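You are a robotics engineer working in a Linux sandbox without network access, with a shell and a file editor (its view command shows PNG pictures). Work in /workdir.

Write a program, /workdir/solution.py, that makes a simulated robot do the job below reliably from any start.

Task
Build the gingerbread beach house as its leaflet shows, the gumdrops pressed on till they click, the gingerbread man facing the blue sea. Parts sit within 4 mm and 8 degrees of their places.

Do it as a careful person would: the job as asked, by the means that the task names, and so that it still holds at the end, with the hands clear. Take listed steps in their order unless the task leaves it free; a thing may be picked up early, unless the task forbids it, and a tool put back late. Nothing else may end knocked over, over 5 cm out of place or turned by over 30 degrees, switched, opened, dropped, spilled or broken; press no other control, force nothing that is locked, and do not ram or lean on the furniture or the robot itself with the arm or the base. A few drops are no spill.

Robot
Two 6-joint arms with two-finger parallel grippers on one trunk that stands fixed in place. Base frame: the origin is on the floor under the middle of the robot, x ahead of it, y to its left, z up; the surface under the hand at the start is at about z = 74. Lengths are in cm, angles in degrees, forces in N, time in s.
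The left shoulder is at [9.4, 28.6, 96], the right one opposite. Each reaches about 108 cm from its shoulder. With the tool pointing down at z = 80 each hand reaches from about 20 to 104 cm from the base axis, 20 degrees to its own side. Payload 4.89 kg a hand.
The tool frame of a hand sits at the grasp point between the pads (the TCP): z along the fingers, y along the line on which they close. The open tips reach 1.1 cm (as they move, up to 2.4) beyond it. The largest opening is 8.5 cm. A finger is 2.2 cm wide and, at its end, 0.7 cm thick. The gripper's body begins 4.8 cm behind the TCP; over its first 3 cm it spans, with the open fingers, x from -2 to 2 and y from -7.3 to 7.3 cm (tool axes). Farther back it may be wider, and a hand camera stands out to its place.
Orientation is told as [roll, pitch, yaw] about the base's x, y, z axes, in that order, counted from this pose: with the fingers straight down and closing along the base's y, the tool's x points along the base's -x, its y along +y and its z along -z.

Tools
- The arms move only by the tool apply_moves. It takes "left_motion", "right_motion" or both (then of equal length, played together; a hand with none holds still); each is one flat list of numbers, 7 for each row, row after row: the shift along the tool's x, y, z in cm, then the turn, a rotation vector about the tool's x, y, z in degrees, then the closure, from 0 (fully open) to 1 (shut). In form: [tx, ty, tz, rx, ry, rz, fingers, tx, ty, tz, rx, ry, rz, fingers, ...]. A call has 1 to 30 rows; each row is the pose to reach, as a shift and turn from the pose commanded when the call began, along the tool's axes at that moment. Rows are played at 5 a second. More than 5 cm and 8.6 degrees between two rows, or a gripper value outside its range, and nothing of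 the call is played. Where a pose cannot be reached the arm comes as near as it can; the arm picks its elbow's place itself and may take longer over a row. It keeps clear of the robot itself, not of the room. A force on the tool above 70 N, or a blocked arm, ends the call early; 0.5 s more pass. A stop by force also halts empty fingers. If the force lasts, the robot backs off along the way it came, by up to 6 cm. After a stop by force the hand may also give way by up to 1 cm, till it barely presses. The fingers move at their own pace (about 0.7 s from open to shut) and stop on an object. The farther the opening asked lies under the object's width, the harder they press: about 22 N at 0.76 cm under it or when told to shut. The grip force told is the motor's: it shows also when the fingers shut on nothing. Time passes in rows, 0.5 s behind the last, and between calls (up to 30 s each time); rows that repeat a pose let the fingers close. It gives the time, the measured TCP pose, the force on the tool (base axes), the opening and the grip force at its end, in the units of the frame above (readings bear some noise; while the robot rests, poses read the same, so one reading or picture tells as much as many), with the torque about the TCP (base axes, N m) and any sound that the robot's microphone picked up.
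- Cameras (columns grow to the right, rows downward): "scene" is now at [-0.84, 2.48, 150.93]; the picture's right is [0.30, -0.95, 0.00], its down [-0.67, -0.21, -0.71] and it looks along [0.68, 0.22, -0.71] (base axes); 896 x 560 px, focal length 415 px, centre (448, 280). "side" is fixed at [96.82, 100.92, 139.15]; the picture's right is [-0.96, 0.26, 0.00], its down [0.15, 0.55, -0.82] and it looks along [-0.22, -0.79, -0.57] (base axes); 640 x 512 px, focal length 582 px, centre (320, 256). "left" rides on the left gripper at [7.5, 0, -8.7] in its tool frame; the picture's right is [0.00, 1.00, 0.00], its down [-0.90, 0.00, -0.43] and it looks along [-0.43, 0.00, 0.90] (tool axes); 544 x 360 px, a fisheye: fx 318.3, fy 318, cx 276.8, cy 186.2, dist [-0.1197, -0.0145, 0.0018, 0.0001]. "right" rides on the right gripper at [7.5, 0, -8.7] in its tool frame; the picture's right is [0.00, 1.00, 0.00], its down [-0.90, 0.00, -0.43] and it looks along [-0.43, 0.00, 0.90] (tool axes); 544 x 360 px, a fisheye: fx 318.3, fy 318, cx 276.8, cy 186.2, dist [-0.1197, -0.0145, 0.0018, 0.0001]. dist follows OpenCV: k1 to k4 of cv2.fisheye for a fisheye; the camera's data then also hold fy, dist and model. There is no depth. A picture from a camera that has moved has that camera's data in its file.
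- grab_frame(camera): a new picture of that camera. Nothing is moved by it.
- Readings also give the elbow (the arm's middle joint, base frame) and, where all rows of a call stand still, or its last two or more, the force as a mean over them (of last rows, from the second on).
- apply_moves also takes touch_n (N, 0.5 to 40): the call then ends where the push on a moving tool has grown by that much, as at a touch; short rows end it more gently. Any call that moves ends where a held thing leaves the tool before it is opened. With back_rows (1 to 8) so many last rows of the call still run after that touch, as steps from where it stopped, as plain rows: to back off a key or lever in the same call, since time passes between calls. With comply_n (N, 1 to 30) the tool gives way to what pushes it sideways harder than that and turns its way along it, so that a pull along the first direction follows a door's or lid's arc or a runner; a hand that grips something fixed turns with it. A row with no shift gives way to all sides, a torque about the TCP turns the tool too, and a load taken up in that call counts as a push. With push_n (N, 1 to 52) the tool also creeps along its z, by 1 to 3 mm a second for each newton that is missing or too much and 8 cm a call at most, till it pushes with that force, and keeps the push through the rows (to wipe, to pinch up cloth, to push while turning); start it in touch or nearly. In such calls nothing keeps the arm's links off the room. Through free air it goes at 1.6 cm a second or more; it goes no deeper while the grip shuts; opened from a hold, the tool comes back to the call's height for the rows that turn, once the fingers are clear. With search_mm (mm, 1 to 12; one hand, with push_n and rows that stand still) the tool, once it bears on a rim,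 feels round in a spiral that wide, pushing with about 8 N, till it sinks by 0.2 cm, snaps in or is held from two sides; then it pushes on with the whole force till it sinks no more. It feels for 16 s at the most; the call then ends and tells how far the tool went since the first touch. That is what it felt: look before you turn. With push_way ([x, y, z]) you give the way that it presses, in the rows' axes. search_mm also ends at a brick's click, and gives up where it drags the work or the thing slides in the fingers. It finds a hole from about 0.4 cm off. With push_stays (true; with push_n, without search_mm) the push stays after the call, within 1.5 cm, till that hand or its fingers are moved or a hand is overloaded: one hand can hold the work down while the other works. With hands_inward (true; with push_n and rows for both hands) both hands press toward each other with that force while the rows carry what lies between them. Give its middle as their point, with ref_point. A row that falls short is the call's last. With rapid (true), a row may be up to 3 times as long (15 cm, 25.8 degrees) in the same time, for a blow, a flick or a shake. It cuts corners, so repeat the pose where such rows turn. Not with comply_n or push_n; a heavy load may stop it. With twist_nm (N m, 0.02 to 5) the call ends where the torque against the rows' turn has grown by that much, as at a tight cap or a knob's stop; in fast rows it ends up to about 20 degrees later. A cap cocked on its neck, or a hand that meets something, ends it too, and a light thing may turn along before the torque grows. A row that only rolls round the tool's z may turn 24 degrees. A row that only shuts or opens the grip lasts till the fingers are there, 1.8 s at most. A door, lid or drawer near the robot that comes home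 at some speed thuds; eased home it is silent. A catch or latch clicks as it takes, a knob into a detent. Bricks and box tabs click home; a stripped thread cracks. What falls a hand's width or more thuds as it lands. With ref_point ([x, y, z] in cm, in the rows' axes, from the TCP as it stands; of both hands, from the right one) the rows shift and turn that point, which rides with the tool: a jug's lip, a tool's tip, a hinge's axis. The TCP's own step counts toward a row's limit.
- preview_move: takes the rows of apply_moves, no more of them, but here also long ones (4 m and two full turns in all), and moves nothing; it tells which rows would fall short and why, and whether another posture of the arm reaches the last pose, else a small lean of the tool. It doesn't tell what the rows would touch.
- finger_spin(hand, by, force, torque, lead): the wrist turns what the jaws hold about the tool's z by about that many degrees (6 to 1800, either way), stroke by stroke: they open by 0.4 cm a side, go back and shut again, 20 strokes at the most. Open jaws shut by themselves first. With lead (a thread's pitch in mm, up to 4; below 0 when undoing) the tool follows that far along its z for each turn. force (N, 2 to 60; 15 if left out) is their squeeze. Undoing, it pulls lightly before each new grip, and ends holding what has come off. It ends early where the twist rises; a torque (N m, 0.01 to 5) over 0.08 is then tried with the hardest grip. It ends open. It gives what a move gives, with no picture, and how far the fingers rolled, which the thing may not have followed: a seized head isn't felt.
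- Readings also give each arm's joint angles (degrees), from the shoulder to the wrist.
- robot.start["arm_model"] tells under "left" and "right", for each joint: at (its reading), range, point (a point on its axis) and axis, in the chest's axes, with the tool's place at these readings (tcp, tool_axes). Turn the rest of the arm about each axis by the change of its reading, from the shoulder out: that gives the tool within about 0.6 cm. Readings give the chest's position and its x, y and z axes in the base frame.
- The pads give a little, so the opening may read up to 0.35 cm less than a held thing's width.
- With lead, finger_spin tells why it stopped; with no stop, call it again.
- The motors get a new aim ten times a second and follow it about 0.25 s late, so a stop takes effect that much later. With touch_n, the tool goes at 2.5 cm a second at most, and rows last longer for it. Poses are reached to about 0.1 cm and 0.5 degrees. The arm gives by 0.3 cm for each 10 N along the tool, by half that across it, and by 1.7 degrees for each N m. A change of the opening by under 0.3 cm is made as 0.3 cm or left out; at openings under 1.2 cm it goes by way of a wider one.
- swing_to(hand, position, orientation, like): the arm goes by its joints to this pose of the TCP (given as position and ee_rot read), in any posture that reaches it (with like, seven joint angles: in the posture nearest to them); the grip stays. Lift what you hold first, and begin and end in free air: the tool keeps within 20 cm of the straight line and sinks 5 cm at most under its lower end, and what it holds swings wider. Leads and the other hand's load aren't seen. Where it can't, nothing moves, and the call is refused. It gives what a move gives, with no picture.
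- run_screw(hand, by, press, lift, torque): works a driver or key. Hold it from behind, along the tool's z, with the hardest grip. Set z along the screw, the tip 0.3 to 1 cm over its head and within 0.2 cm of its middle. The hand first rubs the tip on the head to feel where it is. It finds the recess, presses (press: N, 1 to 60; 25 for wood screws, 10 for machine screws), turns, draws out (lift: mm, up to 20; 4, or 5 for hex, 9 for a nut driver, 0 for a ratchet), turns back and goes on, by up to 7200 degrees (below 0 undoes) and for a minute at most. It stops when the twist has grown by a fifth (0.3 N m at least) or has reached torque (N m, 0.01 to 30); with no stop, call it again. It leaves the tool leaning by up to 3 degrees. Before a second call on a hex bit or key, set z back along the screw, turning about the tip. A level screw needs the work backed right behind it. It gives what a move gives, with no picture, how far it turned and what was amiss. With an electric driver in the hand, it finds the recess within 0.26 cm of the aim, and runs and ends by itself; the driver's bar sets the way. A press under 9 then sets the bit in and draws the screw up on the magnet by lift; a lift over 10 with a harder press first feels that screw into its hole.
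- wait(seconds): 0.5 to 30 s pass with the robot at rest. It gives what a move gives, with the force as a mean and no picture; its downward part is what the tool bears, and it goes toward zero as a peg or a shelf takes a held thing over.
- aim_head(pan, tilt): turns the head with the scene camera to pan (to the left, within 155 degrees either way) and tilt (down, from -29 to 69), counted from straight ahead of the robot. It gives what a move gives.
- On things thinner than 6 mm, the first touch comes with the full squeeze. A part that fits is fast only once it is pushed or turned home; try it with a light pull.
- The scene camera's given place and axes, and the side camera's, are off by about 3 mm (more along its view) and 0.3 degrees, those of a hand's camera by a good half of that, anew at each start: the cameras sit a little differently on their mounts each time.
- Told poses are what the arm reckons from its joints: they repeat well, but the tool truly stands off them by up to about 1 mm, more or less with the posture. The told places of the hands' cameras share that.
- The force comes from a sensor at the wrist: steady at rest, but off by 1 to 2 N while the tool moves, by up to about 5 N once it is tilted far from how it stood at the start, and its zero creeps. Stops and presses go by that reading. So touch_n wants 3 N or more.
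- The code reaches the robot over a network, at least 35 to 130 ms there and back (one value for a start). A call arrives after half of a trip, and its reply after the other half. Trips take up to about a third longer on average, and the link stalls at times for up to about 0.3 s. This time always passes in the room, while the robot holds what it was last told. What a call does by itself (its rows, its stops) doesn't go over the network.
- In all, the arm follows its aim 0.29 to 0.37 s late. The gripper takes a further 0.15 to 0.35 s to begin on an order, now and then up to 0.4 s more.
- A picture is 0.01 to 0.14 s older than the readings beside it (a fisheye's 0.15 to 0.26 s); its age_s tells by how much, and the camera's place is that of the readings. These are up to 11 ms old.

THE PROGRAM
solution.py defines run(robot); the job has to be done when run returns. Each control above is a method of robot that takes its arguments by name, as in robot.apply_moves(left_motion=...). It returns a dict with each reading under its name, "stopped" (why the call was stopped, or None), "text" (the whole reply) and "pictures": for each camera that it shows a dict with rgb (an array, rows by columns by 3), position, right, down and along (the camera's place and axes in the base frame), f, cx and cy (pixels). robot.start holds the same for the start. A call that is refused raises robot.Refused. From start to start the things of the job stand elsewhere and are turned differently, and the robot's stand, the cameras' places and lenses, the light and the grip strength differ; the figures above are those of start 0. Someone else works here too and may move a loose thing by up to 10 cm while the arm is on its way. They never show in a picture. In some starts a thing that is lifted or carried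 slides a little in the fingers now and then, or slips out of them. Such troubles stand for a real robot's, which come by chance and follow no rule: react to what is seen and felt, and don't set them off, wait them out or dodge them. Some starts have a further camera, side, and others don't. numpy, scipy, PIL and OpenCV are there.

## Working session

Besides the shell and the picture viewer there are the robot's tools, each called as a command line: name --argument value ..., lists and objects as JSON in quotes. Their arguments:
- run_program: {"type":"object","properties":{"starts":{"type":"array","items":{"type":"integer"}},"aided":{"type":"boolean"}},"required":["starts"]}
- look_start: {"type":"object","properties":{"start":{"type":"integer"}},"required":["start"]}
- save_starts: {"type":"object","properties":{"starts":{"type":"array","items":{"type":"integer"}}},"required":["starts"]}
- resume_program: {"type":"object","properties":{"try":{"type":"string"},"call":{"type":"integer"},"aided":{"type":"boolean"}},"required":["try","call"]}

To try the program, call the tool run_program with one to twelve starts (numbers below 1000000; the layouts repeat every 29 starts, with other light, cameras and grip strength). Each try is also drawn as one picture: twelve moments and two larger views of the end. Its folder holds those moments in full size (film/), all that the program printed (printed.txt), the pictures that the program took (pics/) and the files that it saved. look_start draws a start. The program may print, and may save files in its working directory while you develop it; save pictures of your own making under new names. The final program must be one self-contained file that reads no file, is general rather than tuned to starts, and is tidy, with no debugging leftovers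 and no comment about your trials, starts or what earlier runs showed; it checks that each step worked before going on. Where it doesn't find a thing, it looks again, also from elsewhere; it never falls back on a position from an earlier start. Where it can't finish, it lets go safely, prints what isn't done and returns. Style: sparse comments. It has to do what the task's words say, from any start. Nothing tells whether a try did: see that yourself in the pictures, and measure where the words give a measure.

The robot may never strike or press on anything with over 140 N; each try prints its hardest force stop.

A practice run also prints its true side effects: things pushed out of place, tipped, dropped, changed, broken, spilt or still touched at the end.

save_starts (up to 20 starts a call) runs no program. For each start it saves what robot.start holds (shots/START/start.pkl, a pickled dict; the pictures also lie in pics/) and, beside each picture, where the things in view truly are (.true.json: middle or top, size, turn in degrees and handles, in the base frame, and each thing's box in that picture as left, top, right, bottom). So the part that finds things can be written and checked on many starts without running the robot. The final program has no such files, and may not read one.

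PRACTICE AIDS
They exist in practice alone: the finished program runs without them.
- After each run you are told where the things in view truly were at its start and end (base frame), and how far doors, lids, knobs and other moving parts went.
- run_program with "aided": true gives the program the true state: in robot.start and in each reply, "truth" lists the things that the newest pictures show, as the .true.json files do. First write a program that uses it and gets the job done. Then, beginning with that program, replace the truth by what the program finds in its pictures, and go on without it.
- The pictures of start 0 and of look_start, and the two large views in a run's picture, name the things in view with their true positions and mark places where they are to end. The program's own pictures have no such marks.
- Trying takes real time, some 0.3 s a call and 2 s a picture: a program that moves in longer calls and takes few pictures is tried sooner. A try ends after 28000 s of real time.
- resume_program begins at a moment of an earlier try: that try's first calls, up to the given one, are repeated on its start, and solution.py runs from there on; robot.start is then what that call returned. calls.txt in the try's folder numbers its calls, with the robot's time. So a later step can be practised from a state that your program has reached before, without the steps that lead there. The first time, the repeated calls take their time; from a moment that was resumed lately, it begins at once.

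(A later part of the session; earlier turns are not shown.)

```bash
cd /workdir && cat src/20_motion.py src/30_vision.py
```

```text
# ---------------------------------------------------------------- arm and gripper

SHOULDER = np.array([6.0, 42.0, 96.0])
REACH = 81.2
ASIDE, RIGHT_ASIDE = (40, 55, 110), (40, -40, 110)
MEETING, SLANT = frame((56, 10, 104), 25), frame(roll=45)
FULL_OPENING = 8.5


def wrist_links(pose):
    """The left arm's swivel, and its wrist's middle and the link before it as seen from the shoulder."""
    z = pose[:3, 2]
    wrist = pose[:3, 3] - 24.21 * z - SHOULDER
    swivel = np.arctan2(wrist[1], wrist[0]) + np.arcsin(13.39 / max(np.hypot(*wrist[:2]), 14.0))
    c, s = np.cos(swivel), np.sin(swivel)
    return swivel, wrist, unit(np.array([-z[2] * c, -z[2] * s, z[0] * c + z[1] * s]))


def posture(pose):
    """The left arm's stretch from shoulder to wrist, its swivel and its last joint's angle."""
    swivel, wrist, link = wrist_links(pose)
    rest = wrist - 9.97 * link
    roll = np.arctan2(link @ pose[:3, 1], -link @ pose[:3, 0])
    return np.hypot(rest[0] * np.cos(swivel) + rest[1] * np.sin(swivel), rest[2]), np.degrees(swivel), -np.degrees(roll)


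def wrist_room(pose, cloud, level):
    """How far the wrist's housings stay from the points and over the level."""
    swivel, wrist, link = wrist_links(pose)
    left = np.array([-np.sin(swivel), np.cos(swivel), 0])
    centres = SHOULDER + wrist + np.array([along * link for along in (2, -4, -12)]
                                          + [across * left - 9.97 * link for across in (-2, 5, 10, 16)])
    near = cloud[cloud[:, 2] > centres[:, 2].min() - 8]
    return min(np.linalg.norm(near[:, None] - centres, axis=2).min(initial=99), centres[:, 2].min() - level) - 5.0


def reachable(pose, margin=0.0):
    stretch, _, roll = posture(pose)
    return 22 < stretch < REACH - margin and abs(roll) < 168


def within_reach(pose):
    inward = unit((SHOULDER - pose[:3, 3]) * [1, 1, 0])
    while posture(pose)[0] > REACH:
        pose = shifted(pose, 0.25 * inward)
    return pose


def tool_angles(pose):
    """Yaw, pitch and roll, with the yaw unwound the way the last joint has to go."""
    roll, pitch, yaw = Rotation.from_matrix((pose @ DOWNWARD)[:3, :3]).as_euler("xyz", degrees=True)
    _, swivel, joint = posture(pose)
    return np.array([yaw + 360 * round((swivel + joint - yaw) / 360), pitch, roll])


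def between(a, b, step):
    start, end = tool_angles(a), tool_angles(b)
    way = b[:3, 3] - a[:3, 3]
    count = int(max(np.linalg.norm(way) / step, np.linalg.norm(end - start) / 7.0)) + 1
    return [frame(a[:3, 3] + way * t, *(start + (end - start) * t)) @ DOWNWARD for t in np.arange(1, count + 1) / count]


def shortest_way(a, b, step):
    way = inverse(a) @ b
    distance, angle = difference(a, b)
    count = int(max(distance / step, angle / 7.0)) + 1
    return [a @ twist(np.r_[way[:3, 3], np.radians(rotation_vector(way))] * t) for t in np.arange(1, count + 1) / count]


def tip_depth(opening):
    """How far the fingertips stand beyond the TCP."""
    return np.sqrt(5.75 ** 2 - (opening / 2 - 0.57) ** 2) - 3.3


def gripper_boxes(opening):
    """Boxes round the hand as (x, |y|, z) bounds in the tool frame; the first two are the fingers."""
    tip, gap = tip_depth(opening), opening / 2
    return np.array([
        [(-1.1, gap, tip - 0.6), (1.1, gap + 0.7, tip)],
        [(-1.1, gap, tip - 3.75), (1.1, gap + 1.25, tip - 0.6)],
        [(-1.45, gap, tip - 4.8), (1.45, gap + 2.4, tip - 3.75)],
        [(-1.45, gap, tip - 6.0), (1.45, gap + 3.5, tip - 4.8)],
        [(-1.95, -1, tip - 7.4), (1.95, min(gap + 5.0, 7.7), tip - 6.0)],
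        [(-1.95, -1, -10.4), (1.95, min(6.5 + gap / 2, 7.7), tip - 7.4)],
        [(-5.8, -1, -15.0), (3.9, 4.0, -8.2)],
        [(3.9, -1, -12.5), (10.2, 3.0, -7.8)],
        [(-6.5, -1, -31.0), (6.5, 6.5, -15.0)],
    ])


def hand_cloud(pose, opening):
    """Points all through the hand."""
    points = np.concatenate([list(itertools.product(*(np.linspace(a, b, int(b - a) + 2) for a, b in zip(low, high))))
                             for low, high in gripper_boxes(opening)])
    return apply(pose, np.concatenate([points, points * [1, -1, 1]]))


def clearances(pose, opening, cloud):
    """For each of the hand's boxes, its distance from the points; negative where they reach into it."""
    local = (cloud - pose[:3, 3]).astype(np.float32) @ pose[:3, :3].astype(np.float32)
    x, y, z = local[:, 0], abs(local[:, 1]), local[:, 2]
    near = (y < 9.5) & (x > -8.5) & (x < 12) & (z < 4.5)
    x, y, z = x[near], y[near], z[near]
    rooms = []
    for low, high in gripper_boxes(opening).astype(np.float32):
        slab = (z > low[2] - 2) & (z < high[2] + 2) & (y < high[1] + 2)
        out = np.array([np.maximum(a - v[slab], v[slab] - b) for a, b, v in zip(low, high, (x, y, z))])
        rooms.append((np.linalg.norm(np.maximum(out, 0), axis=0) + np.minimum(out.max(0), 0)).min(initial=2.0))
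    return np.array(rooms)


def height_over(pose, opening, level):
    """How far the fingers, and the rest of the hand, stay over a level."""
    boxes = gripper_boxes(opening)
    boxes[:, 0, 1] = -boxes[:, 1, 1]
    lowest = np.minimum(boxes[:, 0] * pose[2, :3], boxes[:, 1] * pose[2, :3]).sum(1) + pose[2, 3] - level
    return lowest[:2].min(), lowest[2:].min()


def fingertips(pose, opening):
    """Points along the edges of both fingertips."""
    ys = np.array([opening / 2, opening / 2 + 0.7])
    return apply(pose, list(itertools.product(np.linspace(-1.1, 1.1, 5), [*ys, *-ys], [tip_depth(opening)])))


class Hand:
    """Moves one tool through absolute poses and keeps its newest readings."""

    def __init__(self, robot, side):
        self.robot, self.side = robot, side
        self.opening = robot.start[side + "_grip_width"]
        self.heard = ""
        self.read(robot.start)

    def read(self, reply):
        side = self.side
        roll, pitch, yaw = reply[side + "_ee_rot"]
        self.pose = frame(reply[side + "_position"], yaw, pitch, roll) @ DOWNWARD
        self.width, self.squeeze = reply[side + "_grip_width"], reply[side + "_finger_force"]
        self.stopped = reply["stopped"]
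        self.heard += str(reply.get("heard", ""))

    def play(self, poses, **options):
        closure = float(np.clip(1 - self.opening / FULL_OPENING, 0, 1))
        rows = []
        for pose in poses:
            step = inverse(self.pose) @ pose
            rows += [*map(float, step[:3, 3]), *map(float, rotation_vector(step)), closure]
        self.read(self.robot.apply_moves(**{self.side + "_motion": rows}, **options))

    def follow(self, poses, **options):
        """Plays the poses; tells whether it got through them without a stop."""
        for first in range(0, len(poses), 30):
            self.play(poses[first:first + 30], **options)
            if self.stopped:
                return False
        return True

    def move(self, goal, step=4.5, rest=0, **options):
        way = between if self.side == "left" else shortest_way
        return self.follow(way(self.pose, goal, step) + [goal] * rest, **options)

    def grip(self, opening):
        self.opening = opening
        self.play([self.pose] * 3)

    def push_down(self, force, rows=5, **options):
        self.play([self.pose] * rows, push_n=force, push_way=[float(x) for x in -self.pose[2, :3]], **options)

    def holds(self):
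        return self.squeeze > 2 and self.width > max(self.opening, 0.25)


# ---------------------------------------------------------------- pictures

SAND, MAT_GREEN = np.array([224.0, 194.0, 124.0]), np.array([90.0, 121.0, 86.0])


def ramp(value, low, high):
    return np.clip((value - low) / (high - low), 0, 1)


def likeness(rgb, colour):
    """How much (0 to 1) white-balanced pixels look like one of the kit's colours."""
    logs = np.log(rgb + 4)
    warm, yellow = logs[..., 0] - logs[..., 1], logs[..., 1] - logs[..., 2]
    dim = np.log(SAND[0]) - logs.max(-1)
    red = lambda: ramp(warm - yellow / 2, 0.25, 0.5)
    brown = lambda: ramp(warm, 0.22, 0.32) * ramp(yellow, 0.33, 0.5) * (1 - red())
    white = lambda: ramp(yellow, 0.29, 0.2) * ramp(abs(warm), 0.22, 0.12) * ramp(dim, 1.2, 0.9)
    green = lambda: ramp(warm, -0.4, -0.6) * ramp(yellow, 0.25, 0.4)
    classes = {
        "red": red, "brown": brown, "white": white, "green": green,
        "blue": lambda: ramp(warm, -0.15, -0.35) * ramp(yellow, 0.22, 0.1),
        "yellow": lambda: ramp(yellow - 2 * warm, 0.35, 0.6) * ramp(warm, -0.05, 0.08) * ramp(yellow, 0.65, 0.85),
        "mat": lambda: ramp(warm, -0.08, -0.18) * ramp(yellow, 0.1, 0.2) * (1 - green()),
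        "sand": lambda: ramp(abs(warm - 0.14), 0.13, 0.07) * ramp(abs(yellow - 0.42), 0.22, 0.14) * ramp(dim, 0.8, 0.5),
        "dark": lambda: ramp(warm, 0.0, 0.12) * ramp(yellow - dim / 4, 0.3, 0.15) * ramp(dim, 0.35, 0.6) * (1 - red()),
        "shade": lambda: ramp(dim, 0.0, 1.6),
        "candy": lambda: ramp(warm, -0.18, -0.08) * ramp(yellow - np.maximum(warm, 0) / 4, 0.29, 0.2) * ramp(dim, 1.6, 1.3),
        "mint": lambda: np.maximum(green(), ramp(dim, 0.45, 0.3) * ramp(warm, 0.1, 0.04) * ramp(yellow, -0.05, 0.03)),
        "iced": lambda: np.maximum(brown(), ramp(warm, -0.1, 0.0) * ramp(yellow - 1.4 * warm, 0.2, 0.12) * (1 - red())),
        "bark": lambda: ramp(warm, 0.14, 0.22) * ramp(yellow, 0.36, 0.48) * (1 - red()),
    }
    return classes[colour]().astype(np.float32)


class View:
    """A picture with its camera; usable marks the pixels that show the room."""

    def __init__(self, shot, balance=1.0):
        self.shot = shot
        self.rgb, self.maps = (shot["rgb"] * balance).astype(np.float32), {}
        self.told = frame(shot["position"])
        self.told[:3, :3] = Rotation.from_matrix(np.c_[shot["right"], shot["down"], shot["along"]]).as_matrix()
        self.pose = self.told
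        rows, columns = np.indices(self.rgb.shape[:2])
        self.usable = np.ones(rows.shape, np.uint8)
        if "dist" in shot:
            self.usable[np.hypot(columns - shot["cx"], rows - shot["cy"]) > 0.87 * shot["f"]] = 0

    @property
    def eye(self):
        return self.pose[:3, 3]

    def project(self, points):
        shot = self.shot
        local = (points - self.eye) @ self.pose[:3, :3]
        radius = np.maximum(np.hypot(local[..., 0], local[..., 1]), 1e-9)
        angle = np.minimum(np.arctan2(radius, local[..., 2]), 1.4)
        if "dist" in shot:
            reach = angle * np.polyval([*shot["dist"][::-1], 1.0], angle ** 2)
        else:
            reach = np.tan(angle)
        focal = [shot["f"], shot.get("fy", shot["f"])]
        return (local[..., :2] * (reach / radius)[..., None] * focal + [shot["cx"], shot["cy"]]).astype(np.float32)

    def map(self, colour):
        if colour not in self.maps:
            self.maps[colour] = likeness(self.rgb, colour)
        return self.maps[colour]

    def hide(self, points):
        """Marks what lies behind a convex body as unusable."""
        hull = cv2.convexHull(np.round(self.project(points)).astype(np.int32))
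        cv2.fillConvexPoly(self.usable, hull, 0)
        cv2.polylines(self.usable, [hull], True, 0, 5)

    def unblocked(self, target, others):
        """A copy in which the places are unusable where the points others stand before the points target."""
        view = copy.copy(self)
        view.usable, pixels = self.usable.copy(), self.project(others)
        nearest = cKDTree(self.project(target)).query(pixels, distance_upper_bound=25)[1]
        away = np.linalg.norm(others - self.eye, axis=1)
        before = away < np.append(np.linalg.norm(target - self.eye, axis=1), 0)[nearest] - 0.8
        for pixel, radius in zip(np.round(pixels[before]).astype(int).tolist(), 0.25 * self.shot["f"] / away[before]):
            cv2.circle(view.usable, pixel, round(radius), 0, -1)
        return view

    def hide_fingers(self, pose, opening):
        for low, high in gripper_boxes(opening)[:5]:
            corners = np.array(list(itertools.product(*(np.linspace(a, b, 3) for a, b in zip(low, high)))))
            corners[:, 1] = np.maximum(corners[:, 1], 0)
            for side in (1, -1):
                self.hide(apply(pose, corners * [1, side, 1]))


def pick(image, pixels):
    """Samples an image at an array of pixel places; zero outside."""
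    pixels = pixels if pixels.ndim == 3 else pixels[:, None]
    return cv2.remap(image, pixels[..., 0], pixels[..., 1], cv2.INTER_LINEAR)


def balance_on(views, colour, samples):
    """White-balances the views so that the sampled pixels take the colour; gives the factors."""
    if not len(samples):
        raise Trouble("the mat with the kit is not in sight")
    factors = colour / np.median(samples, axis=0)
    for view in views:
        view.rgb, view.maps = (view.rgb * factors).astype(np.float32), {}
    return factors


def balance_on_mat(views):
    return balance_on(views, MAT_GREEN, np.concatenate([view.rgb[view.map("mat") * view.usable > 0.5] for view in views]))


def edge_offsets(view, shapes, pose, reach, floor=0.0):
    """Finds the shapes' outlines, above the height floor, within reach (cm) of where they should be.

    Gives the outline points, their outward directions across the line of sight, how far out
    the edge was found, that figure's weight (zero where no edge was found), and whether the
    point tells nothing because both its sides have the shape's colour.
    """
    eye = apply(inverse(pose), view.eye)
    pixel = np.linalg.norm(eye) / view.shot["f"]
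    gap = 4
    count = int(reach / pixel * 2) + gap + 2
    steps = np.arange(-count, count + 1) * pixel / 2
    found = [(np.zeros((0, 3)), np.zeros((0, 3)), np.zeros(0), np.zeros(0), np.zeros(0, bool))]
    for shape in shapes:
        points, along, out = shape.contour(eye, max(0.18, 2.5 * pixel))
        across = unit(np.cross(along, points - eye))
        across *= np.sign((across * out).sum(1))[:, None]
        points, along, across = apply(pose, points), along @ pose[:3, :3].T, across @ pose[:3, :3].T
        if not len(points):
            continue
        lines = points[:, None] + across[:, None] * steps[:, None]
        pixels = [view.project(lines + side * 0.8 * pixel * along[:, None]) for side in (0, -1, 1)]
        rgb = sum(pick(view.rgb, p) for p in pixels) / 3
        usable = ndimage.minimum_filter1d(pick(view.usable, pixels[0]), 2 * gap + 1, axis=1)
        change = np.linalg.norm(ndimage.gaussian_filter1d(rgb, 1.5, axis=1, order=1), axis=2)
        inside = ndimage.uniform_filter1d(likeness(rgb, shape.colour), 3, axis=1)
        drop = np.maximum(np.roll(inside, gap, 1) - np.roll(inside, -gap, 1), 0) * usable
        peak = (change >= np.roll(change, 1, 1)) & (change >= np.roll(change, -1, 1)) & (abs(steps) <= reach)
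        score = peak * drop * np.minimum(change / 4, 1) * np.exp(-(steps / reach) ** 2)
        best, row = np.clip(score.argmax(1), 1, len(steps) - 2), np.arange(len(points))
        left, top, right = (change[row, best + i] for i in (-1, 0, 1))
        offset = steps[best] + pixel / 4 * (left - right) / np.minimum(left - 2 * top + right, -1e-6)
        weight = ramp(drop[row, best] * np.minimum(top / 4, 1), 0.12, 0.5) * (score[row, best] > 0)
        blind = np.minimum(inside[:, count - gap], inside[:, count + gap]) > (2 if shape.colour == "shade" else 0.5)
        seen = (usable[:, count] > 0) & (points[:, 2] > floor)
        found.append([column[seen] for column in (points, across, offset, weight / (0.7 * pixel), blind)])
    return tuple(np.concatenate(column) for column in zip(*found))


def motion_rows(points, across, about):
    """How the offsets change with a twist in the axes of the pose about."""
    local, across = apply(inverse(about), points), across @ about[:3, :3]
    return np.c_[across, np.cross(local, across)]


def robust_solve(rows, offsets, weights, spread, sofar, tolerance):
    """Least squares that sets outliers aside; sofar + the answer stays within about spread."""
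    step = np.zeros(len(spread))
    for widen in (4, 2, 1, 1, 1):
        trust = weights / (1 + ((offsets - rows @ step) / (tolerance * widen)) ** 2)
        system = np.r_[rows * trust[:, None], np.diag(1 / spread)]
        step = np.linalg.lstsq(system, np.r_[offsets * trust, -sofar / spread], rcond=None)[0]
    return step


def freedom(shift, turn):
    return np.r_[np.broadcast_to(shift, 3), np.radians(np.broadcast_to(turn, 3))] + 1e-6


def refine(shapes, pose, views, spread, reach=0.8, axes=None, floor=0.0, squash=0.0):
    """Fits a pose to the outlines in the views; gives it and the share of the outline found.

    spread tells how far it may go along and about the axes (those of the base if not given);
    squash is by what share a grip may have narrowed the thing along their y.
    """
    axes = frame(pose[:3, 3]) if axes is None else axes
    total = np.zeros(8)
    for near in (reach, reach, reach / 2, reach / 2, 0.25, 0.16, 0.16):
        near = max(near, 0.16)
        narrowed = axes @ np.diag([1, 1 - squash + total[6], 1, 1]) @ inverse(axes) @ pose
        found = [edge_offsets(view, shapes, narrowed, near, floor) for view in views]
        points, across, offsets, weights, blind = (np.concatenate(column) for column in zip(*found))
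        stretch = apply(inverse(axes), points)[:, 1] * (across @ axes[:3, 1])
        # The last unknown is how much fatter than its model the thing looks.
        rows = np.c_[motion_rows(points, across, axes), stretch, np.ones(len(points))]
        step = robust_solve(rows, offsets, weights / 3, np.r_[spread, squash + 1e-6, 0.02], np.r_[total[:7], 0], near / 3)
        pose = axes @ twist(step) @ inverse(axes) @ pose
        total += step
    agree = (weights > 0) / (1 + ((offsets - rows @ step) / 0.1) ** 2)
    return pose, agree.sum() / max(np.maximum(agree, ~blind).sum(), 0.3 * len(agree), 12)


def calibrate(board, views):
    """Fits the board's pose and the camera's true seat on the hand to the board's holes."""
    fix, total = np.eye(4), np.zeros(12)
    spread = np.r_[freedom(3, (0.15, 0.15, 10)), freedom(0.25, 0.25)]
    for near in (0.7, 0.7, 0.4, 0.25, 0.16, 0.16):
        found = []
        for view in views:
            view.pose = view.told @ fix
            points, across, offsets, weights, _ = edge_offsets(view, BOARD.openings, board, near)
            rows = np.c_[motion_rows(points, across, board), -motion_rows(points, across, view.pose)]
            found.append((np.c_[rows, np.ones(len(rows))], offsets, weights))
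        rows, offsets, weights = (np.concatenate(column) for column in zip(*found))
        step = robust_solve(rows, offsets, weights / 3, np.r_[spread, 0.05], np.r_[total, 0], near / 2)
        board, fix = board @ twist(step[:6]), fix @ twist(step[6:12])
        total += step[:12]
    for view in views:
        view.pose = view.told @ fix
    return board, fix, np.mean((weights > 0) & (abs(offsets - rows @ step) < 0.09))


class Slices:
    """Level cuts through the room round a place: how much of each colour the views agree on."""

    def __init__(self, views, centre, length, width, cell=0.25):
        self.views, self.centre, self.cell = views, centre, cell
        x, y = np.meshgrid(np.arange(-length / 2, length / 2, cell), np.arange(-width / 2, width / 2, cell))
        self.points = apply(centre, np.dstack([x, y, np.zeros_like(x)]))
        self.free = np.ones(x.shape, np.uint8)
        self.cuts = {}

    def cut(self, colour, height):
        key = colour, round(height, 1)
        if key not in self.cuts:
            points = self.points * [1, 1, 0] + key[1] * UP
            total, weights = np.zeros((2, *self.free.shape), np.float32)
            for view in self.views:
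                pixels = view.project(points)
                weight = pick(view.usable, pixels) * (30 / np.linalg.norm(points - view.eye, axis=2)) ** 4
                total += weight * pick(view.map(colour), pixels)
                weights += weight
            self.cuts[key] = total / (weights + 0.02 * weights.max() + 1e-9)
        return self.cuts[key]

    def exclude(self, points, margin=0.6):
        corner = apply(inverse(self.centre), self.points[0, 0])
        cells = np.round((apply(inverse(self.centre), points) - corner)[:, :2] / self.cell).astype(np.int32)
        hull = cv2.convexHull(cells)
        cv2.fillConvexPoly(self.free, hull, 0)
        cv2.polylines(self.free, [hull], True, 0, int(2 * margin / self.cell) + 1)

    def stencils(self, kind, rest, heights):
        """For each cut and colour: where the part at rest should show, and a rim where it should not."""
        half = int((np.linalg.norm(apply(rest, kind.cloud)[:, :2], axis=1).max() + 1.5) / self.cell)
        clouds = [(solid.colour, apply(rest, solid.surface(0.6 * self.cell))) for solid in kind.solids]
        for height in heights:
            masks = {}
            for colour, cloud in clouds:
                cells = np.round(cloud[abs(cloud[:, 2] - height) < 0.15, :2] / self.cell).astype(int) + half
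                if len(cells):
                    masks.setdefault(colour, np.zeros((2 * half + 1,) * 2, bool))[cells[:, 1], cells[:, 0]] = True
            for colour, mask in masks.items():
                mask = ndimage.binary_fill_holes(mask)
                distance = ndimage.distance_transform_edt(~mask) * self.cell
                rim = (distance > 0.2) & (distance < 1.0)
                yield colour, height, (mask / mask.sum() - rim / rim.sum()).astype(np.float32)

    def find(self, kind, rest, count=1):
        """The best matches (score, pose) of a part that rests so, tried at all turns."""
        standing = rest[2, 2] > 0.5
        heights = rest[2, 3] + np.array(kind.cuts) if standing else [apply(rest, kind.middle)[2]]
        stencils = list(self.stencils(kind, rest, heights))
        half = len(stencils[0][2]) // 2
        best, turns = np.zeros((2, *self.free.shape))
        for yaw in np.arange(0, 360 / (kind.symmetry or 72) if standing else 360, 5.0):
            turn = cv2.getRotationMatrix2D((half, half), -yaw, 1)
            score = self.free * np.mean([
                cv2.filter2D(self.cut(colour, height) ** 2, -1, cv2.warpAffine(stencil, turn, stencil.shape),
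                             borderType=cv2.BORDER_CONSTANT) for colour, height, stencil in stencils], axis=0)
            turns[score > best] = yaw
            best = np.maximum(best, score)
        peaks = np.argwhere((best == ndimage.maximum_filter(best, int(3 / self.cell))) & (best > 0.08))
        peaks = sorted(map(tuple, peaks), key=lambda cell: -best[cell])[:count]
        return [(best[cell], frame(self.points[cell] * [1, 1, 0], heading(self.centre) + turns[cell]) @ rest)
                for cell in peaks]

    def mat(self, ground):
        """The corners of the green mat."""
        labels, count = ndimage.label(ndimage.binary_opening(self.cut("mat", ground) > 0.5, iterations=2))
        if not count:
            raise Trouble("the mat with the kit is not in sight")
        sizes = np.bincount(labels.ravel())[1:]
        largest = sizes.argmax() + 1
        close = ndimage.distance_transform_edt(labels != largest) * self.cell < 6
        kept = [label for label in np.unique(labels[close]) if label and sizes[label - 1] * self.cell ** 2 > 10]
        return cv2.boxPoints(cv2.minAreaRect(self.points[np.isin(labels, kept), :2].astype(np.float32)))


def nearest_views(views, point, count):
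    seeing = [view for view in views if pick(view.usable, view.project(point[None])).all()]
    return sorted(seeing, key=lambda view: np.linalg.norm(view.eye - point))[:count]


def outside_by(polygon, points):
    """How far points lie outside a convex polygon."""
    along = unit(np.roll(polygon, -1, 0) - polygon)
    normals = along[:, ::-1] * [1, -1]
    normals *= np.sign((normals * (polygon - polygon.mean(0))).sum(1))[:, None]
    return (points[..., :2] @ normals.T - (normals * polygon).sum(1)).max(-1)


def agreement(kind, pose, view, floor):
    """The share of a part's outline that a view confirms; 1 if next to none of it is in sight."""
    if len(edge_offsets(view, kind.shapes, pose, 0.16, floor)[0]) < 15:
        return 1.0
    return refine(kind.shapes, pose, [view], freedom(0, 0), 0.16, floor=floor)[1]


def settle(kind, pose, views, floor):
    """Fits a roughly known part; one that is in no holder may also lean or lie. Gives pose and share."""
    centre = frame(apply(pose, kind.middle))
    best = refine(kind.shapes, pose, views, freedom((1, 1, 0.5), (0.1, 0.1, 5)), 0.5, centre, floor)
    small = max(kind.top, kind.girth) < 2
    if floor or best[1] < 0.15 or (best[1] > 0.72 and not small):
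        return best
    centre = frame(apply(best[0], kind.middle))
    turned = [centre @ frame(yaw=yaw) @ frame(pitch=lean) @ frame(yaw=-yaw) @ inverse(centre) @ best[0]
              for lean in ((35, 90) if small else (14,)) for yaw in range(0, 360, 45)]
    for reach in (0.6, 0.3):
        fits = [refine(kind.shapes, guess, views, freedom(1, 15), reach, centre) for guess in turned]
        turned = [max(fits, key=lambda fit: fit[1])[0]]
    return fits[0] if fits[0][1] > best[1] + 0.06 else best


def face_forward(pose, views):
    """The man's pose, turned so that his iced side is toward its -y."""
    x, z = np.meshgrid(np.arange(-0.5, 0.51, 0.1), np.arange(1.5, 5.11, 0.1))
    icing = []
    for side in (-1, 1):
        points = apply(pose, np.c_[x.ravel(), np.full(x.size, 0.3 * side), z.ravel()])
        shares = []
        for view in views:
            pixels = view.project(points)
            if unit(view.eye - points[0]) @ pose[:3, 1] * side > 0.3 and pick(view.usable, pixels).all():
                shares.append(np.mean(pick(view.map("brown"), pixels) < 0.6))
        icing.append(np.median(shares) if shares else 0.06)
    log('icing', icing)
    return pose if icing[0] >= icing[1] else pose @ frame(yaw=180)
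```

```bash
cd /workdir && cat src/40_plan.py src/50_task.py
```

```text
# ---------------------------------------------------------------- choosing grasps

TILTS = (0, 8, -8, 14, -14, 20, -20, 26, -26, 32, -32, 38, -38, 44, -44, 50, -50, 56, -56)
SPARE, BACK = 1.2, 3.5
COMFORT = np.array([0.2, 0.7, 0.9, 0.9, 1.2, 1.2, 1.5, 1.5, 1.8])
PAD = np.array(list(itertools.product(np.linspace(-1.1, 1.1, 12), np.linspace(0, 3.7, 38))))


def backed(pose, by):
    return shifted(pose, -by * pose[:3, 2])


def height_along(pose, width, cloud):
    """How far the points near the fingertips reach up along the fingers."""
    tips = apply(pose, (0, 0, tip_depth(width)))
    return ((tips - cloud) @ pose[:3, 2])[np.linalg.norm(cloud - tips, axis=1) < 4].max(initial=0)


def grasp_pose(band, width, yaw, tilt):
    """The tool pose, over a part's origin, whose pads cover the band of heights evenly."""
    sin, cos = np.sin(np.radians(tilt)), np.cos(np.radians(tilt))
    tip = band[0] + 1.1 * abs(sin)
    ahead, heights = PAD[:, 0] * cos - PAD[:, 1] * sin, tip + PAD[:, 0] * sin + PAD[:, 1] * cos
    return frame(yaw=yaw) @ tool((-ahead[heights < band[1]].mean(), 0, tip), 0, tilt) @ frame((0, 0, -tip_depth(width)))


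class Grasp:
    """A tool pose in a part's frame, the part's width there, the fingers' opening for it and its drawback."""

    def __init__(self, pose, width, spare=SPARE, drawback=0.0):
        self.pose, self.width, self.opening, self.drawback = pose, width, width + spare, drawback


def grasps(kind, pose, snug=False):
    """All grasps from which a part can be stood upright; snug ones are off centre or barely open."""
    if pose[2, 2] > 0.6:
        widths = {yaw: kind.widths[None] for yaw in np.arange(0, 360, 7.5 if snug else 15)} if None in kind.widths else kind.widths
        variants = [(ahead, spare) for ahead in (0, -0.5, 0.5) for spare in (SPARE, 0.65)] if snug else [(0, SPARE)]
        return [Grasp(frame(yaw=yaw) @ frame((ahead, 0, 0)) @ grasp_pose(kind.band, width, 0, tilt), width, spare,
                      3 * (abs(ahead) + SPARE - spare))
                for yaw, width in widths.items() for tilt in TILTS + (4, -4, 11, -11, 17, -17) * snug
                for ahead, spare in variants if not ahead or abs(tilt) < 35]
    if not kind.flank or pose[2, 2] < -0.6:
        return []
    width, underside = kind.widths[None], frame(yaw=underside_of(kind, pose))
    return [Grasp(underside @ tool((kind.girth - 0.1, 0, kind.flank), 0, tilt) @ frame((1.1, 0, -tip_depth(width)), turn),
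                  width, spare, 3 * (SPARE - spare))
            for tilt in ((61, 65) if kind.top < 3 else (40, 46, 52, 58)) for turn in (0, 180) for spare in (SPARE, 0.65)]


def underside_of(kind, pose):
    """The direction, about a lying part's z axis, in which its underside faces."""
    angle = np.degrees(np.arctan2(-pose[2, 1], -pose[2, 0]))
    return 90 * np.sign(angle) if kind.symmetry else angle


def lying_grasps(kind, pose):
    """Grasps from above of a part that has fallen over."""
    if abs(pose[2, 2]) > 0.6:
        return []
    lying, band = frame(yaw=underside_of(kind, pose), pitch=-90), (max(0.1 - kind.girth, -0.5), 0.3)
    return [Grasp(lying @ frame((z, x, 0)) @ grasp_pose(band, width, yaw + turn, tilt), width, spare, rank / 2 + 3 * (SPARE - spare))
            for rank, (x, z, yaw, width) in enumerate(kind.spans) for turn in (0, 180)
            for tilt in (TILTS[:7] if kind.flank else [0]) for spare in (SPARE, 0.65)]


def corner_grasps():
    """Grasps of the deck's handle from any side; they hold well enough to drag it."""
    corners = DECK.solids[1].rings[0]
    return [Grasp(grasp_pose(DECK.band, width, yaw, tilt), width)
            for yaw in range(0, 360, 10) for width in [np.ptp(apply(frame(yaw=-yaw), corners)[:, 1])] for tilt in TILTS]


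def turns(kind):
    count = kind.symmetry or 24
    return [frame(yaw=360 * i / count) for i in range(count)]


class Site:
    """Rates tool poses near some spots: reach, lean, and room on the way down.

    things and clutter are points to keep clear of; floor gives the ground's height under and
    round points; snags are tool poses at which the fingers have met something before.
    """

    def __init__(self, things, clutter, floor, snags, spots, rise):
        cloud = np.concatenate([things, clutter])
        self.cloud = cloud[cKDTree(spots).query(cloud)[0] < 24]
        self.things, self.floor, self.snags, self.rise, self.costs = things[::4], floor, snags, rise, {}
        self.ground = floor(things, 0).max()

    def cost(self, pose, opening):
        key = (np.round(pose, 2) + 0.0).tobytes(), opening
        if key not in self.costs:
            self.costs[key] = self.rate(pose, opening)
        return self.costs[key]

    def rate(self, pose, opening):
        top = shifted(pose, self.rise * UP)
        if not (reachable(pose) and reachable(top)) or pose[2, 2] > -0.4:
            return np.inf
        tips = fingertips(pose, opening)
        if (tips[:, 2] < self.floor(tips, 0.1) - 0.05).any():
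            return np.inf
        rooms = np.full(len(COMFORT), 2.0)
        rooms[-1] = min(height_over(pose, opening, self.ground)[1] - 0.5, wrist_room(pose, self.things, self.ground + 4))
        hover = backed(top, BACK)
        for passed in (pose, backed(pose, 2.5), backed(pose, 5), top, backed(top, BACK / 2), hover, shifted(hover, 3 * UP)):
            rooms = np.minimum(rooms, clearances(passed, opening, self.cloud))
            if rooms.min() <= 0.1:
                return np.inf
        stretch, _, roll = posture(top)
        tightness = (np.maximum(1 - rooms / COMFORT, 0) ** 2).max()
        low_camera = max(-pose[2, 0] - 0.45, 0)
        doubts = int((tips[:, 2] < self.floor(tips, 0.5) - 0.05).any()) + sum(
            np.linalg.norm(snag[:3, 3] - pose[:3, 3]) < 0.4 and abs(snag[:3, 1] @ pose[:3, 1]) > 0.95 for snag in self.snags)
        return ((leaning(pose) / 30) ** 2 + 4 * low_camera + 8 * tightness + 6 * doubts
                + max(stretch - 78, 0) / 3 + abs(roll) / 200)


def best_grasp(options, own, pose, places, here, there):
    """The cheapest (cost, grasp, place) that works both where the part is and where it goes."""
    rated = [(here.cost(pose @ grasp.pose, grasp.opening) + grasp.drawback, grasp) for grasp in options]
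    best = (np.inf, None, None)
    for cost, grasp in sorted(rated, key=lambda entry: entry[0]):
        if cost >= best[0]:
            break
        if clearances(grasp.pose, grasp.opening, own).min() > 0.08:
            for place in places:
                total = cost + there.cost(place @ grasp.pose, grasp.opening)
                if total < best[0]:
                    best = (total, grasp, place)
    return best


# ---------------------------------------------------------------- the workshop: finding and moving things


class Part:
    """A part where it was last seen; below floor it is hidden, and it comes free when lifted by sunk."""

    def __init__(self, kind, pose, share, floor):
        self.kind, self.pose, self.share, self.floor = kind, pose, share, floor
        self.home = pose if floor else None
        self.sunk = max(floor - self.cloud()[:, 2].min(), 0)
        self.step, self.place, self.lost = None, None, False

    def cloud(self):
        return apply(self.pose, self.kind.cloud)

    def middle(self):
        return apply(self.pose, self.kind.middle)


class Workshop:
    """Knows where things are and moves the hand among them."""

    def __init__(self, robot):
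        self.robot = robot
        self.hand, self.helper = Hand(robot, "left"), Hand(robot, "right")
        self.mount = inverse(self.hand.pose) @ View(robot.start["pictures"]["left"]).told
        self.fix, self.balance = np.eye(4), 1.0
        self.ground = 74.9
        self.board = self.mat = self.held = self.passed = self.in_hand = self.grasp = None
        self.snags, self.misfits = [], Counter()
        self.parts, self.fixed, self.clutter = [], [np.zeros((1, 3))], np.zeros((0, 3))

    def things(self, but=None):
        helper = [hand_cloud(self.helper.pose, self.helper.width)] if self.passed else []
        return np.concatenate(self.fixed + helper + [self.others(but)])

    def others(self, but):
        return np.concatenate([np.zeros((1, 3))] + [part.cloud() for part in self.parts if part is not but and not part.lost])

    def unblocked(self, views, part):
        target, others = part.cloud(), self.others(part)
        return [view.unblocked(target, others) for view in views]

    def floor(self, points, margin):
        return self.ground - MAT * (outside_by(self.mat, points) > margin)

    def site(self, but, spots, rise):
        return Site(self.things(but), self.clutter, self.floor, self.snags, np.array(spots), rise)

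    # ---- moving

    def room_check(self):
        """A test of whether the hand and its load have room at a pose."""
        things, opening = self.things(self.held), max(self.hand.opening, self.hand.width)
        cloud = np.concatenate([things, self.clutter])
        tree = cKDTree(cloud)
        load = apply(self.in_hand, self.held.kind.cloud[::3]) if self.held else np.zeros((0, 3))

        def clear(pose):
            carried = apply(pose, load)
            return (min(height_over(pose, opening, self.ground)) > 1.0 and clearances(pose, opening, cloud).min() > 1.0
                    and wrist_room(pose, things[::4], self.ground + 4) > 0 and (carried[:, 2] > self.ground + 1.5).all()
                    and np.isinf(tree.query(carried, distance_upper_bound=1.5)[0]).all())

        return clear

    def go(self, poses, **options):
        """Follows the poses; any stop is a setback."""
        done = self.hand.follow(poses, **options)
        self.check_hold()
        if not done:
            raise Setback("the hand was stopped on its way")

    def check_hold(self):
        if self.held and not self.hand.holds():
            part, self.held = self.held, None
            part.pose, part.lost = self.hand.pose @ self.in_hand, True
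            raise Setback(f"the {part.kind.name} left the fingers")

    def travel(self, goal):
        """Goes up, across and down, no higher than the things on the way call for."""
        start, clear = self.hand.pose, self.room_check()
        for lift in np.arange(0, 27, 1.5):
            level = min(start[2, 3], goal[2, 3]) + lift
            first, last = (within_reach(shifted(pose, max(level - pose[2, 3], 0) * UP)) for pose in (start, goal))
            if all(clear(within_reach(pose)) for pose in between(first, last, 1.5)):
                break
        rise = between(start, first, 3) if difference(start, first)[0] > 0.01 else []
        self.go(rise + [within_reach(pose) for pose in between(first, last, 4)] + between(last, goal, 2.5) + [goal])

    # ---- looking

    def snap(self):
        view = View(self.robot.grab_frame(camera="left")["pictures"]["left"], self.balance)
        view.pose = view.told @ self.fix
        view.hide_fingers(view.told @ inverse(self.mount), self.hand.width)
        return view

    def look_from(self, pose):
        clear = self.room_check()
        for _ in range(20):
            pose = within_reach(pose)
            if clear(pose):
                break
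            pose = shifted(pose, UP)
        self.travel(pose)
        return self.snap()

    def look_at(self, point, yaw, distance, tilt=0):
        """Takes a picture with the camera aimed at the point."""
        for more in range(0, 22, 3):
            pose = tool((0, 0, 0), yaw, tilt + more * np.sign(np.cos(np.radians(yaw))))
            pose = shifted(pose, point - apply(pose @ self.mount, (0, 0, distance)))
            if reachable(pose, 0.5):
                break
        return self.look_from(pose)

    def beside(self, pose):
        """A pose some way to the side, for a second view of what lies under this one."""
        clear = self.room_check()
        sides = [shifted(pose @ frame((0, y, 0)), 2 * UP) for y in (-8, 8)]
        return min(sides, key=lambda side: (not reachable(side), not clear(side), difference(side, self.hand.pose)[0]))

    def spot_board(self, slices):
        slices.free[outside_by(self.mat, slices.points) > 0] = 0
        matches = slices.find(BOARD, frame((0, 0, self.ground + BOARD.stand)))
        if not matches:
            raise Trouble("the board is not in sight")
        return matches[0][1]

    def glance(self):
        """Finds the mat and the board roughly, with the head's camera."""
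        view = View(self.robot.grab_frame(camera="scene")["pictures"]["scene"])
        balance_on_mat([view])
        slices = Slices([view], frame((75, 20, 0)), 100, 120, 0.5)
        self.mat = slices.mat(self.ground)
        return self.spot_board(slices)

    def find_board(self):
        """Finds the board and calibrates the hand's camera on it; gives the views taken."""
        self.helper.move(tool(RIGHT_ASIDE, 0))
        self.travel(tool(ASIDE, 0))
        board = self.glance()
        for _ in range(3):
            aimed = board
            views = [self.look_at(apply(aimed, (3.6, -0.8, 0)), yaw, distance, tilt) for yaw, distance, tilt in (
                (100, 24, 0), (55, 23, -10), (5, 23, 0), (-45, 22, -15), (-45, 27, 15), (-100, 23, 0), (-150, 24, -10))]
            self.balance *= balance_on_mat(views)
            board = self.spot_board(Slices(views, aimed, 64, 64))
            sand = apply(board, np.insert(np.mgrid[-3:3:0.5, -3:3:0.5].reshape(2, -1).T, 2, 0, 1))
            self.balance *= balance_on(views, SAND, np.concatenate([pick(view.rgb, view.project(sand))[:, 0] for view in views]))
            board = refine(BOARD.openings, board, views, freedom(1.5, (0, 0, 5)), 1.2)[0]
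            board, fix, share = calibrate(board, views)
            log('board', board[:3, 3], heading(board), fix[:3, 3], share, difference(aimed, board))
            if share > 0.8 and difference(aimed, board)[0] < 5:
                self.board, self.fix, self.ground = board, fix, board[2, 3] - BOARD.stand
                self.fixed = [apply(board, BOARD.cloud)]
                return views
        raise Trouble("the board was not found")

    def scan_mat(self, views=()):
        """Looks the whole mat over from three directions."""
        sides = np.roll(self.mat, -1, 0) - self.mat
        lengths = np.linalg.norm(sides, axis=1)
        long = sides[lengths.argmax()]
        centre = frame((*self.mat.mean(0), self.ground), np.degrees(np.arctan2(long[1], long[0])))
        if centre[0, 1] < 0:
            centre = centre @ frame(yaw=180)
        length, width, views = lengths.max(), lengths.min(), list(views)
        spots = [(0.4, 0.25, 0), (0.35, -0.3, 0), (0.1, -0.1, 0), (-0.25, -0.25, 0)]
        spots += [(x, y, 90) for y, order in ((0.25, 1), (-0.25, -1)) for x in np.linspace(0.4, -0.4, 5)[::order]]
        spots += [(0.42, -0.25, 180), (0.3, 0.25, 180), (0.05, -0.3, 180), (-0.3, -0.35, 180), (-0.35, -0.05, 180), (-0.3, 0.2, 180)]
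        for x, y, turn in spots:
            views.append(self.look_at(apply(centre, (x * length, y * width, 0)), (heading(centre) + turn + 180) % 360 - 180, 29))
        return Slices(views, centre, length + 14, width + 14), length, width

    def sightings(self, kind, slices, rests, count):
        """The likeliest parts of a kind in the slices that are not known yet; rests pairs poses with floors."""
        matches = [(*match, floor) for rest, floor in rests for match in slices.find(kind, rest, count + 3)]
        rated, others = [], cKDTree(self.others(None))
        for score, pose, floor in sorted(matches, key=lambda match: -match[0])[:count + 1 + 2 * len(rests)]:
            views = self.unblocked(nearest_views(slices.views, apply(pose, kind.middle), 7), Part(kind, pose, 0, floor))
            if len(views) >= 2:
                part = Part(kind, *settle(kind, pose, views, floor), floor)
                cloud = part.cloud()
                if np.mean(others.query(cloud[cloud[:, 2] > np.median(cloud[:, 2]) - 0.01])[0] < 0.35) < 0.15:
                    rated.append((score * part.share ** 2, part))
        log('sightings', kind.name, [(round(float(m), 2), round(float(p.share), 2)) for m, p in rated])
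        found = []
        for merit, part in sorted(rated, key=lambda entry: -entry[0]):
            known = [other for other in self.parts + found if other.kind is kind and not other.lost]
            if part.share > 0.5 and all(np.linalg.norm(other.middle() - part.middle()) > 1.2 + kind.girth for other in known):
                found.append(part)
        if kind is MAN:
            for part in found[:count]:
                part.pose = face_forward(part.pose, nearest_views(slices.views, part.middle(), 14))
                part.home = part.pose if part.floor else None
        return found[:count]

    def as_packed(self, kind):
        return frame((0, 0, self.ground + kind.stand)), 0.0 if kind.holder is None else self.ground + min(HOLDER + 0.15, kind.top + 0.4)

    def survey(self, views):
        """Finds the parts of the kit and what stands round the mat."""
        slices, length, width = self.scan_mat(views)
        self.mat = slices.mat(self.ground)
        slices.free[outside_by(self.mat, slices.points) > 6] = 0
        slices.exclude(self.fixed[0])
        for kind in (DECK, ROOF, PALM, GABLE, WALL, SURFBOARD, TRUNK, MAN, STILT, RIDGE, RED_DROP, GREEN_DROP):
            for part in self.sightings(kind, slices, [self.as_packed(kind)], sum(step.kind is kind for step in STEPS)):
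                log('found', kind.name, part.share, unkit(part.pose[:3, 3]), heading(part.pose), leaning(part.pose))
                self.parts.append(part)
                slices.exclude(part.cloud())
                if part.home is not None:
                    self.fixed.append(apply(part.home, kind.holder))
        self.map_clutter(Slices(slices.views, slices.centre, length + 40, width + 40, 1.0), width)

    def map_clutter(self, slices, width):
        """Whatever is not bare table beside and behind the mat counts as tall."""
        for part in self.parts:
            slices.exclude(part.cloud(), 2.0)
        behind = apply(inverse(slices.centre), slices.points)[..., 1] > 3 - width / 2
        taken = (slices.cut("sand", self.ground - MAT) < 0.45) & (outside_by(self.mat, slices.points) > 1)
        depth = ndimage.distance_transform_edt(ndimage.binary_opening(taken & behind & (slices.free > 0), iterations=2))
        self.clutter = np.concatenate([
            slices.points[(depth >= ring) & (depth < ring + 1.2)] * [1, 1, 0] + (self.ground + height) * UP
            for height in range(0, 33, 2) for ring in [max(1, (height - 6) / 2.5)]])

    def search(self, kind, part=None):
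        """Looks for a missing part round where it last was, then all over the mat; tells whether it is found."""
        self.hand.opening = FULL_OPENING
        levels = [self.ground - MAT, self.ground, self.board[2, 3]]
        if any(other.kind is DECK and other.step for other in self.parts):
            levels.append(self.board[2, 3] + FLOOR)
        rests = [(shifted(rest, level * UP), 0.0) for rest in kind.rests() for level in levels]
        if kind.holder is not None:
            rests.append(self.as_packed(kind))
        found, views = [], []
        if part:
            spot = np.array([*part.middle()[:2], self.ground + 1])
            ways = [(70, 0), (15, 10), (-15, -15), (-70, 0), (-125, 0)]
            views = [self.look_at(spot, yaw, 28, tilt) for yaw, tilt in ways[::1 if tool_angles(self.hand.pose)[0] > -30 else -1]]
            found = self.sightings(kind, Slices(views, frame(spot), 44, 44), rests, 1)
        found = found or self.sightings(kind, self.scan_mat(views)[0], rests, 1)
        if not found:
            return False
        if part:
            self.parts.remove(part)
            found[0].home = part.home
            if np.linalg.norm(found[0].middle() - part.middle()) < 0.3:
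                found[0].share = min(found[0].share, part.share) / 2
        log('refound', kind.name, found[0].share, unkit(found[0].middle()), heading(found[0].pose), leaning(found[0].pose))
        self.parts.append(found[0])
        return True
```

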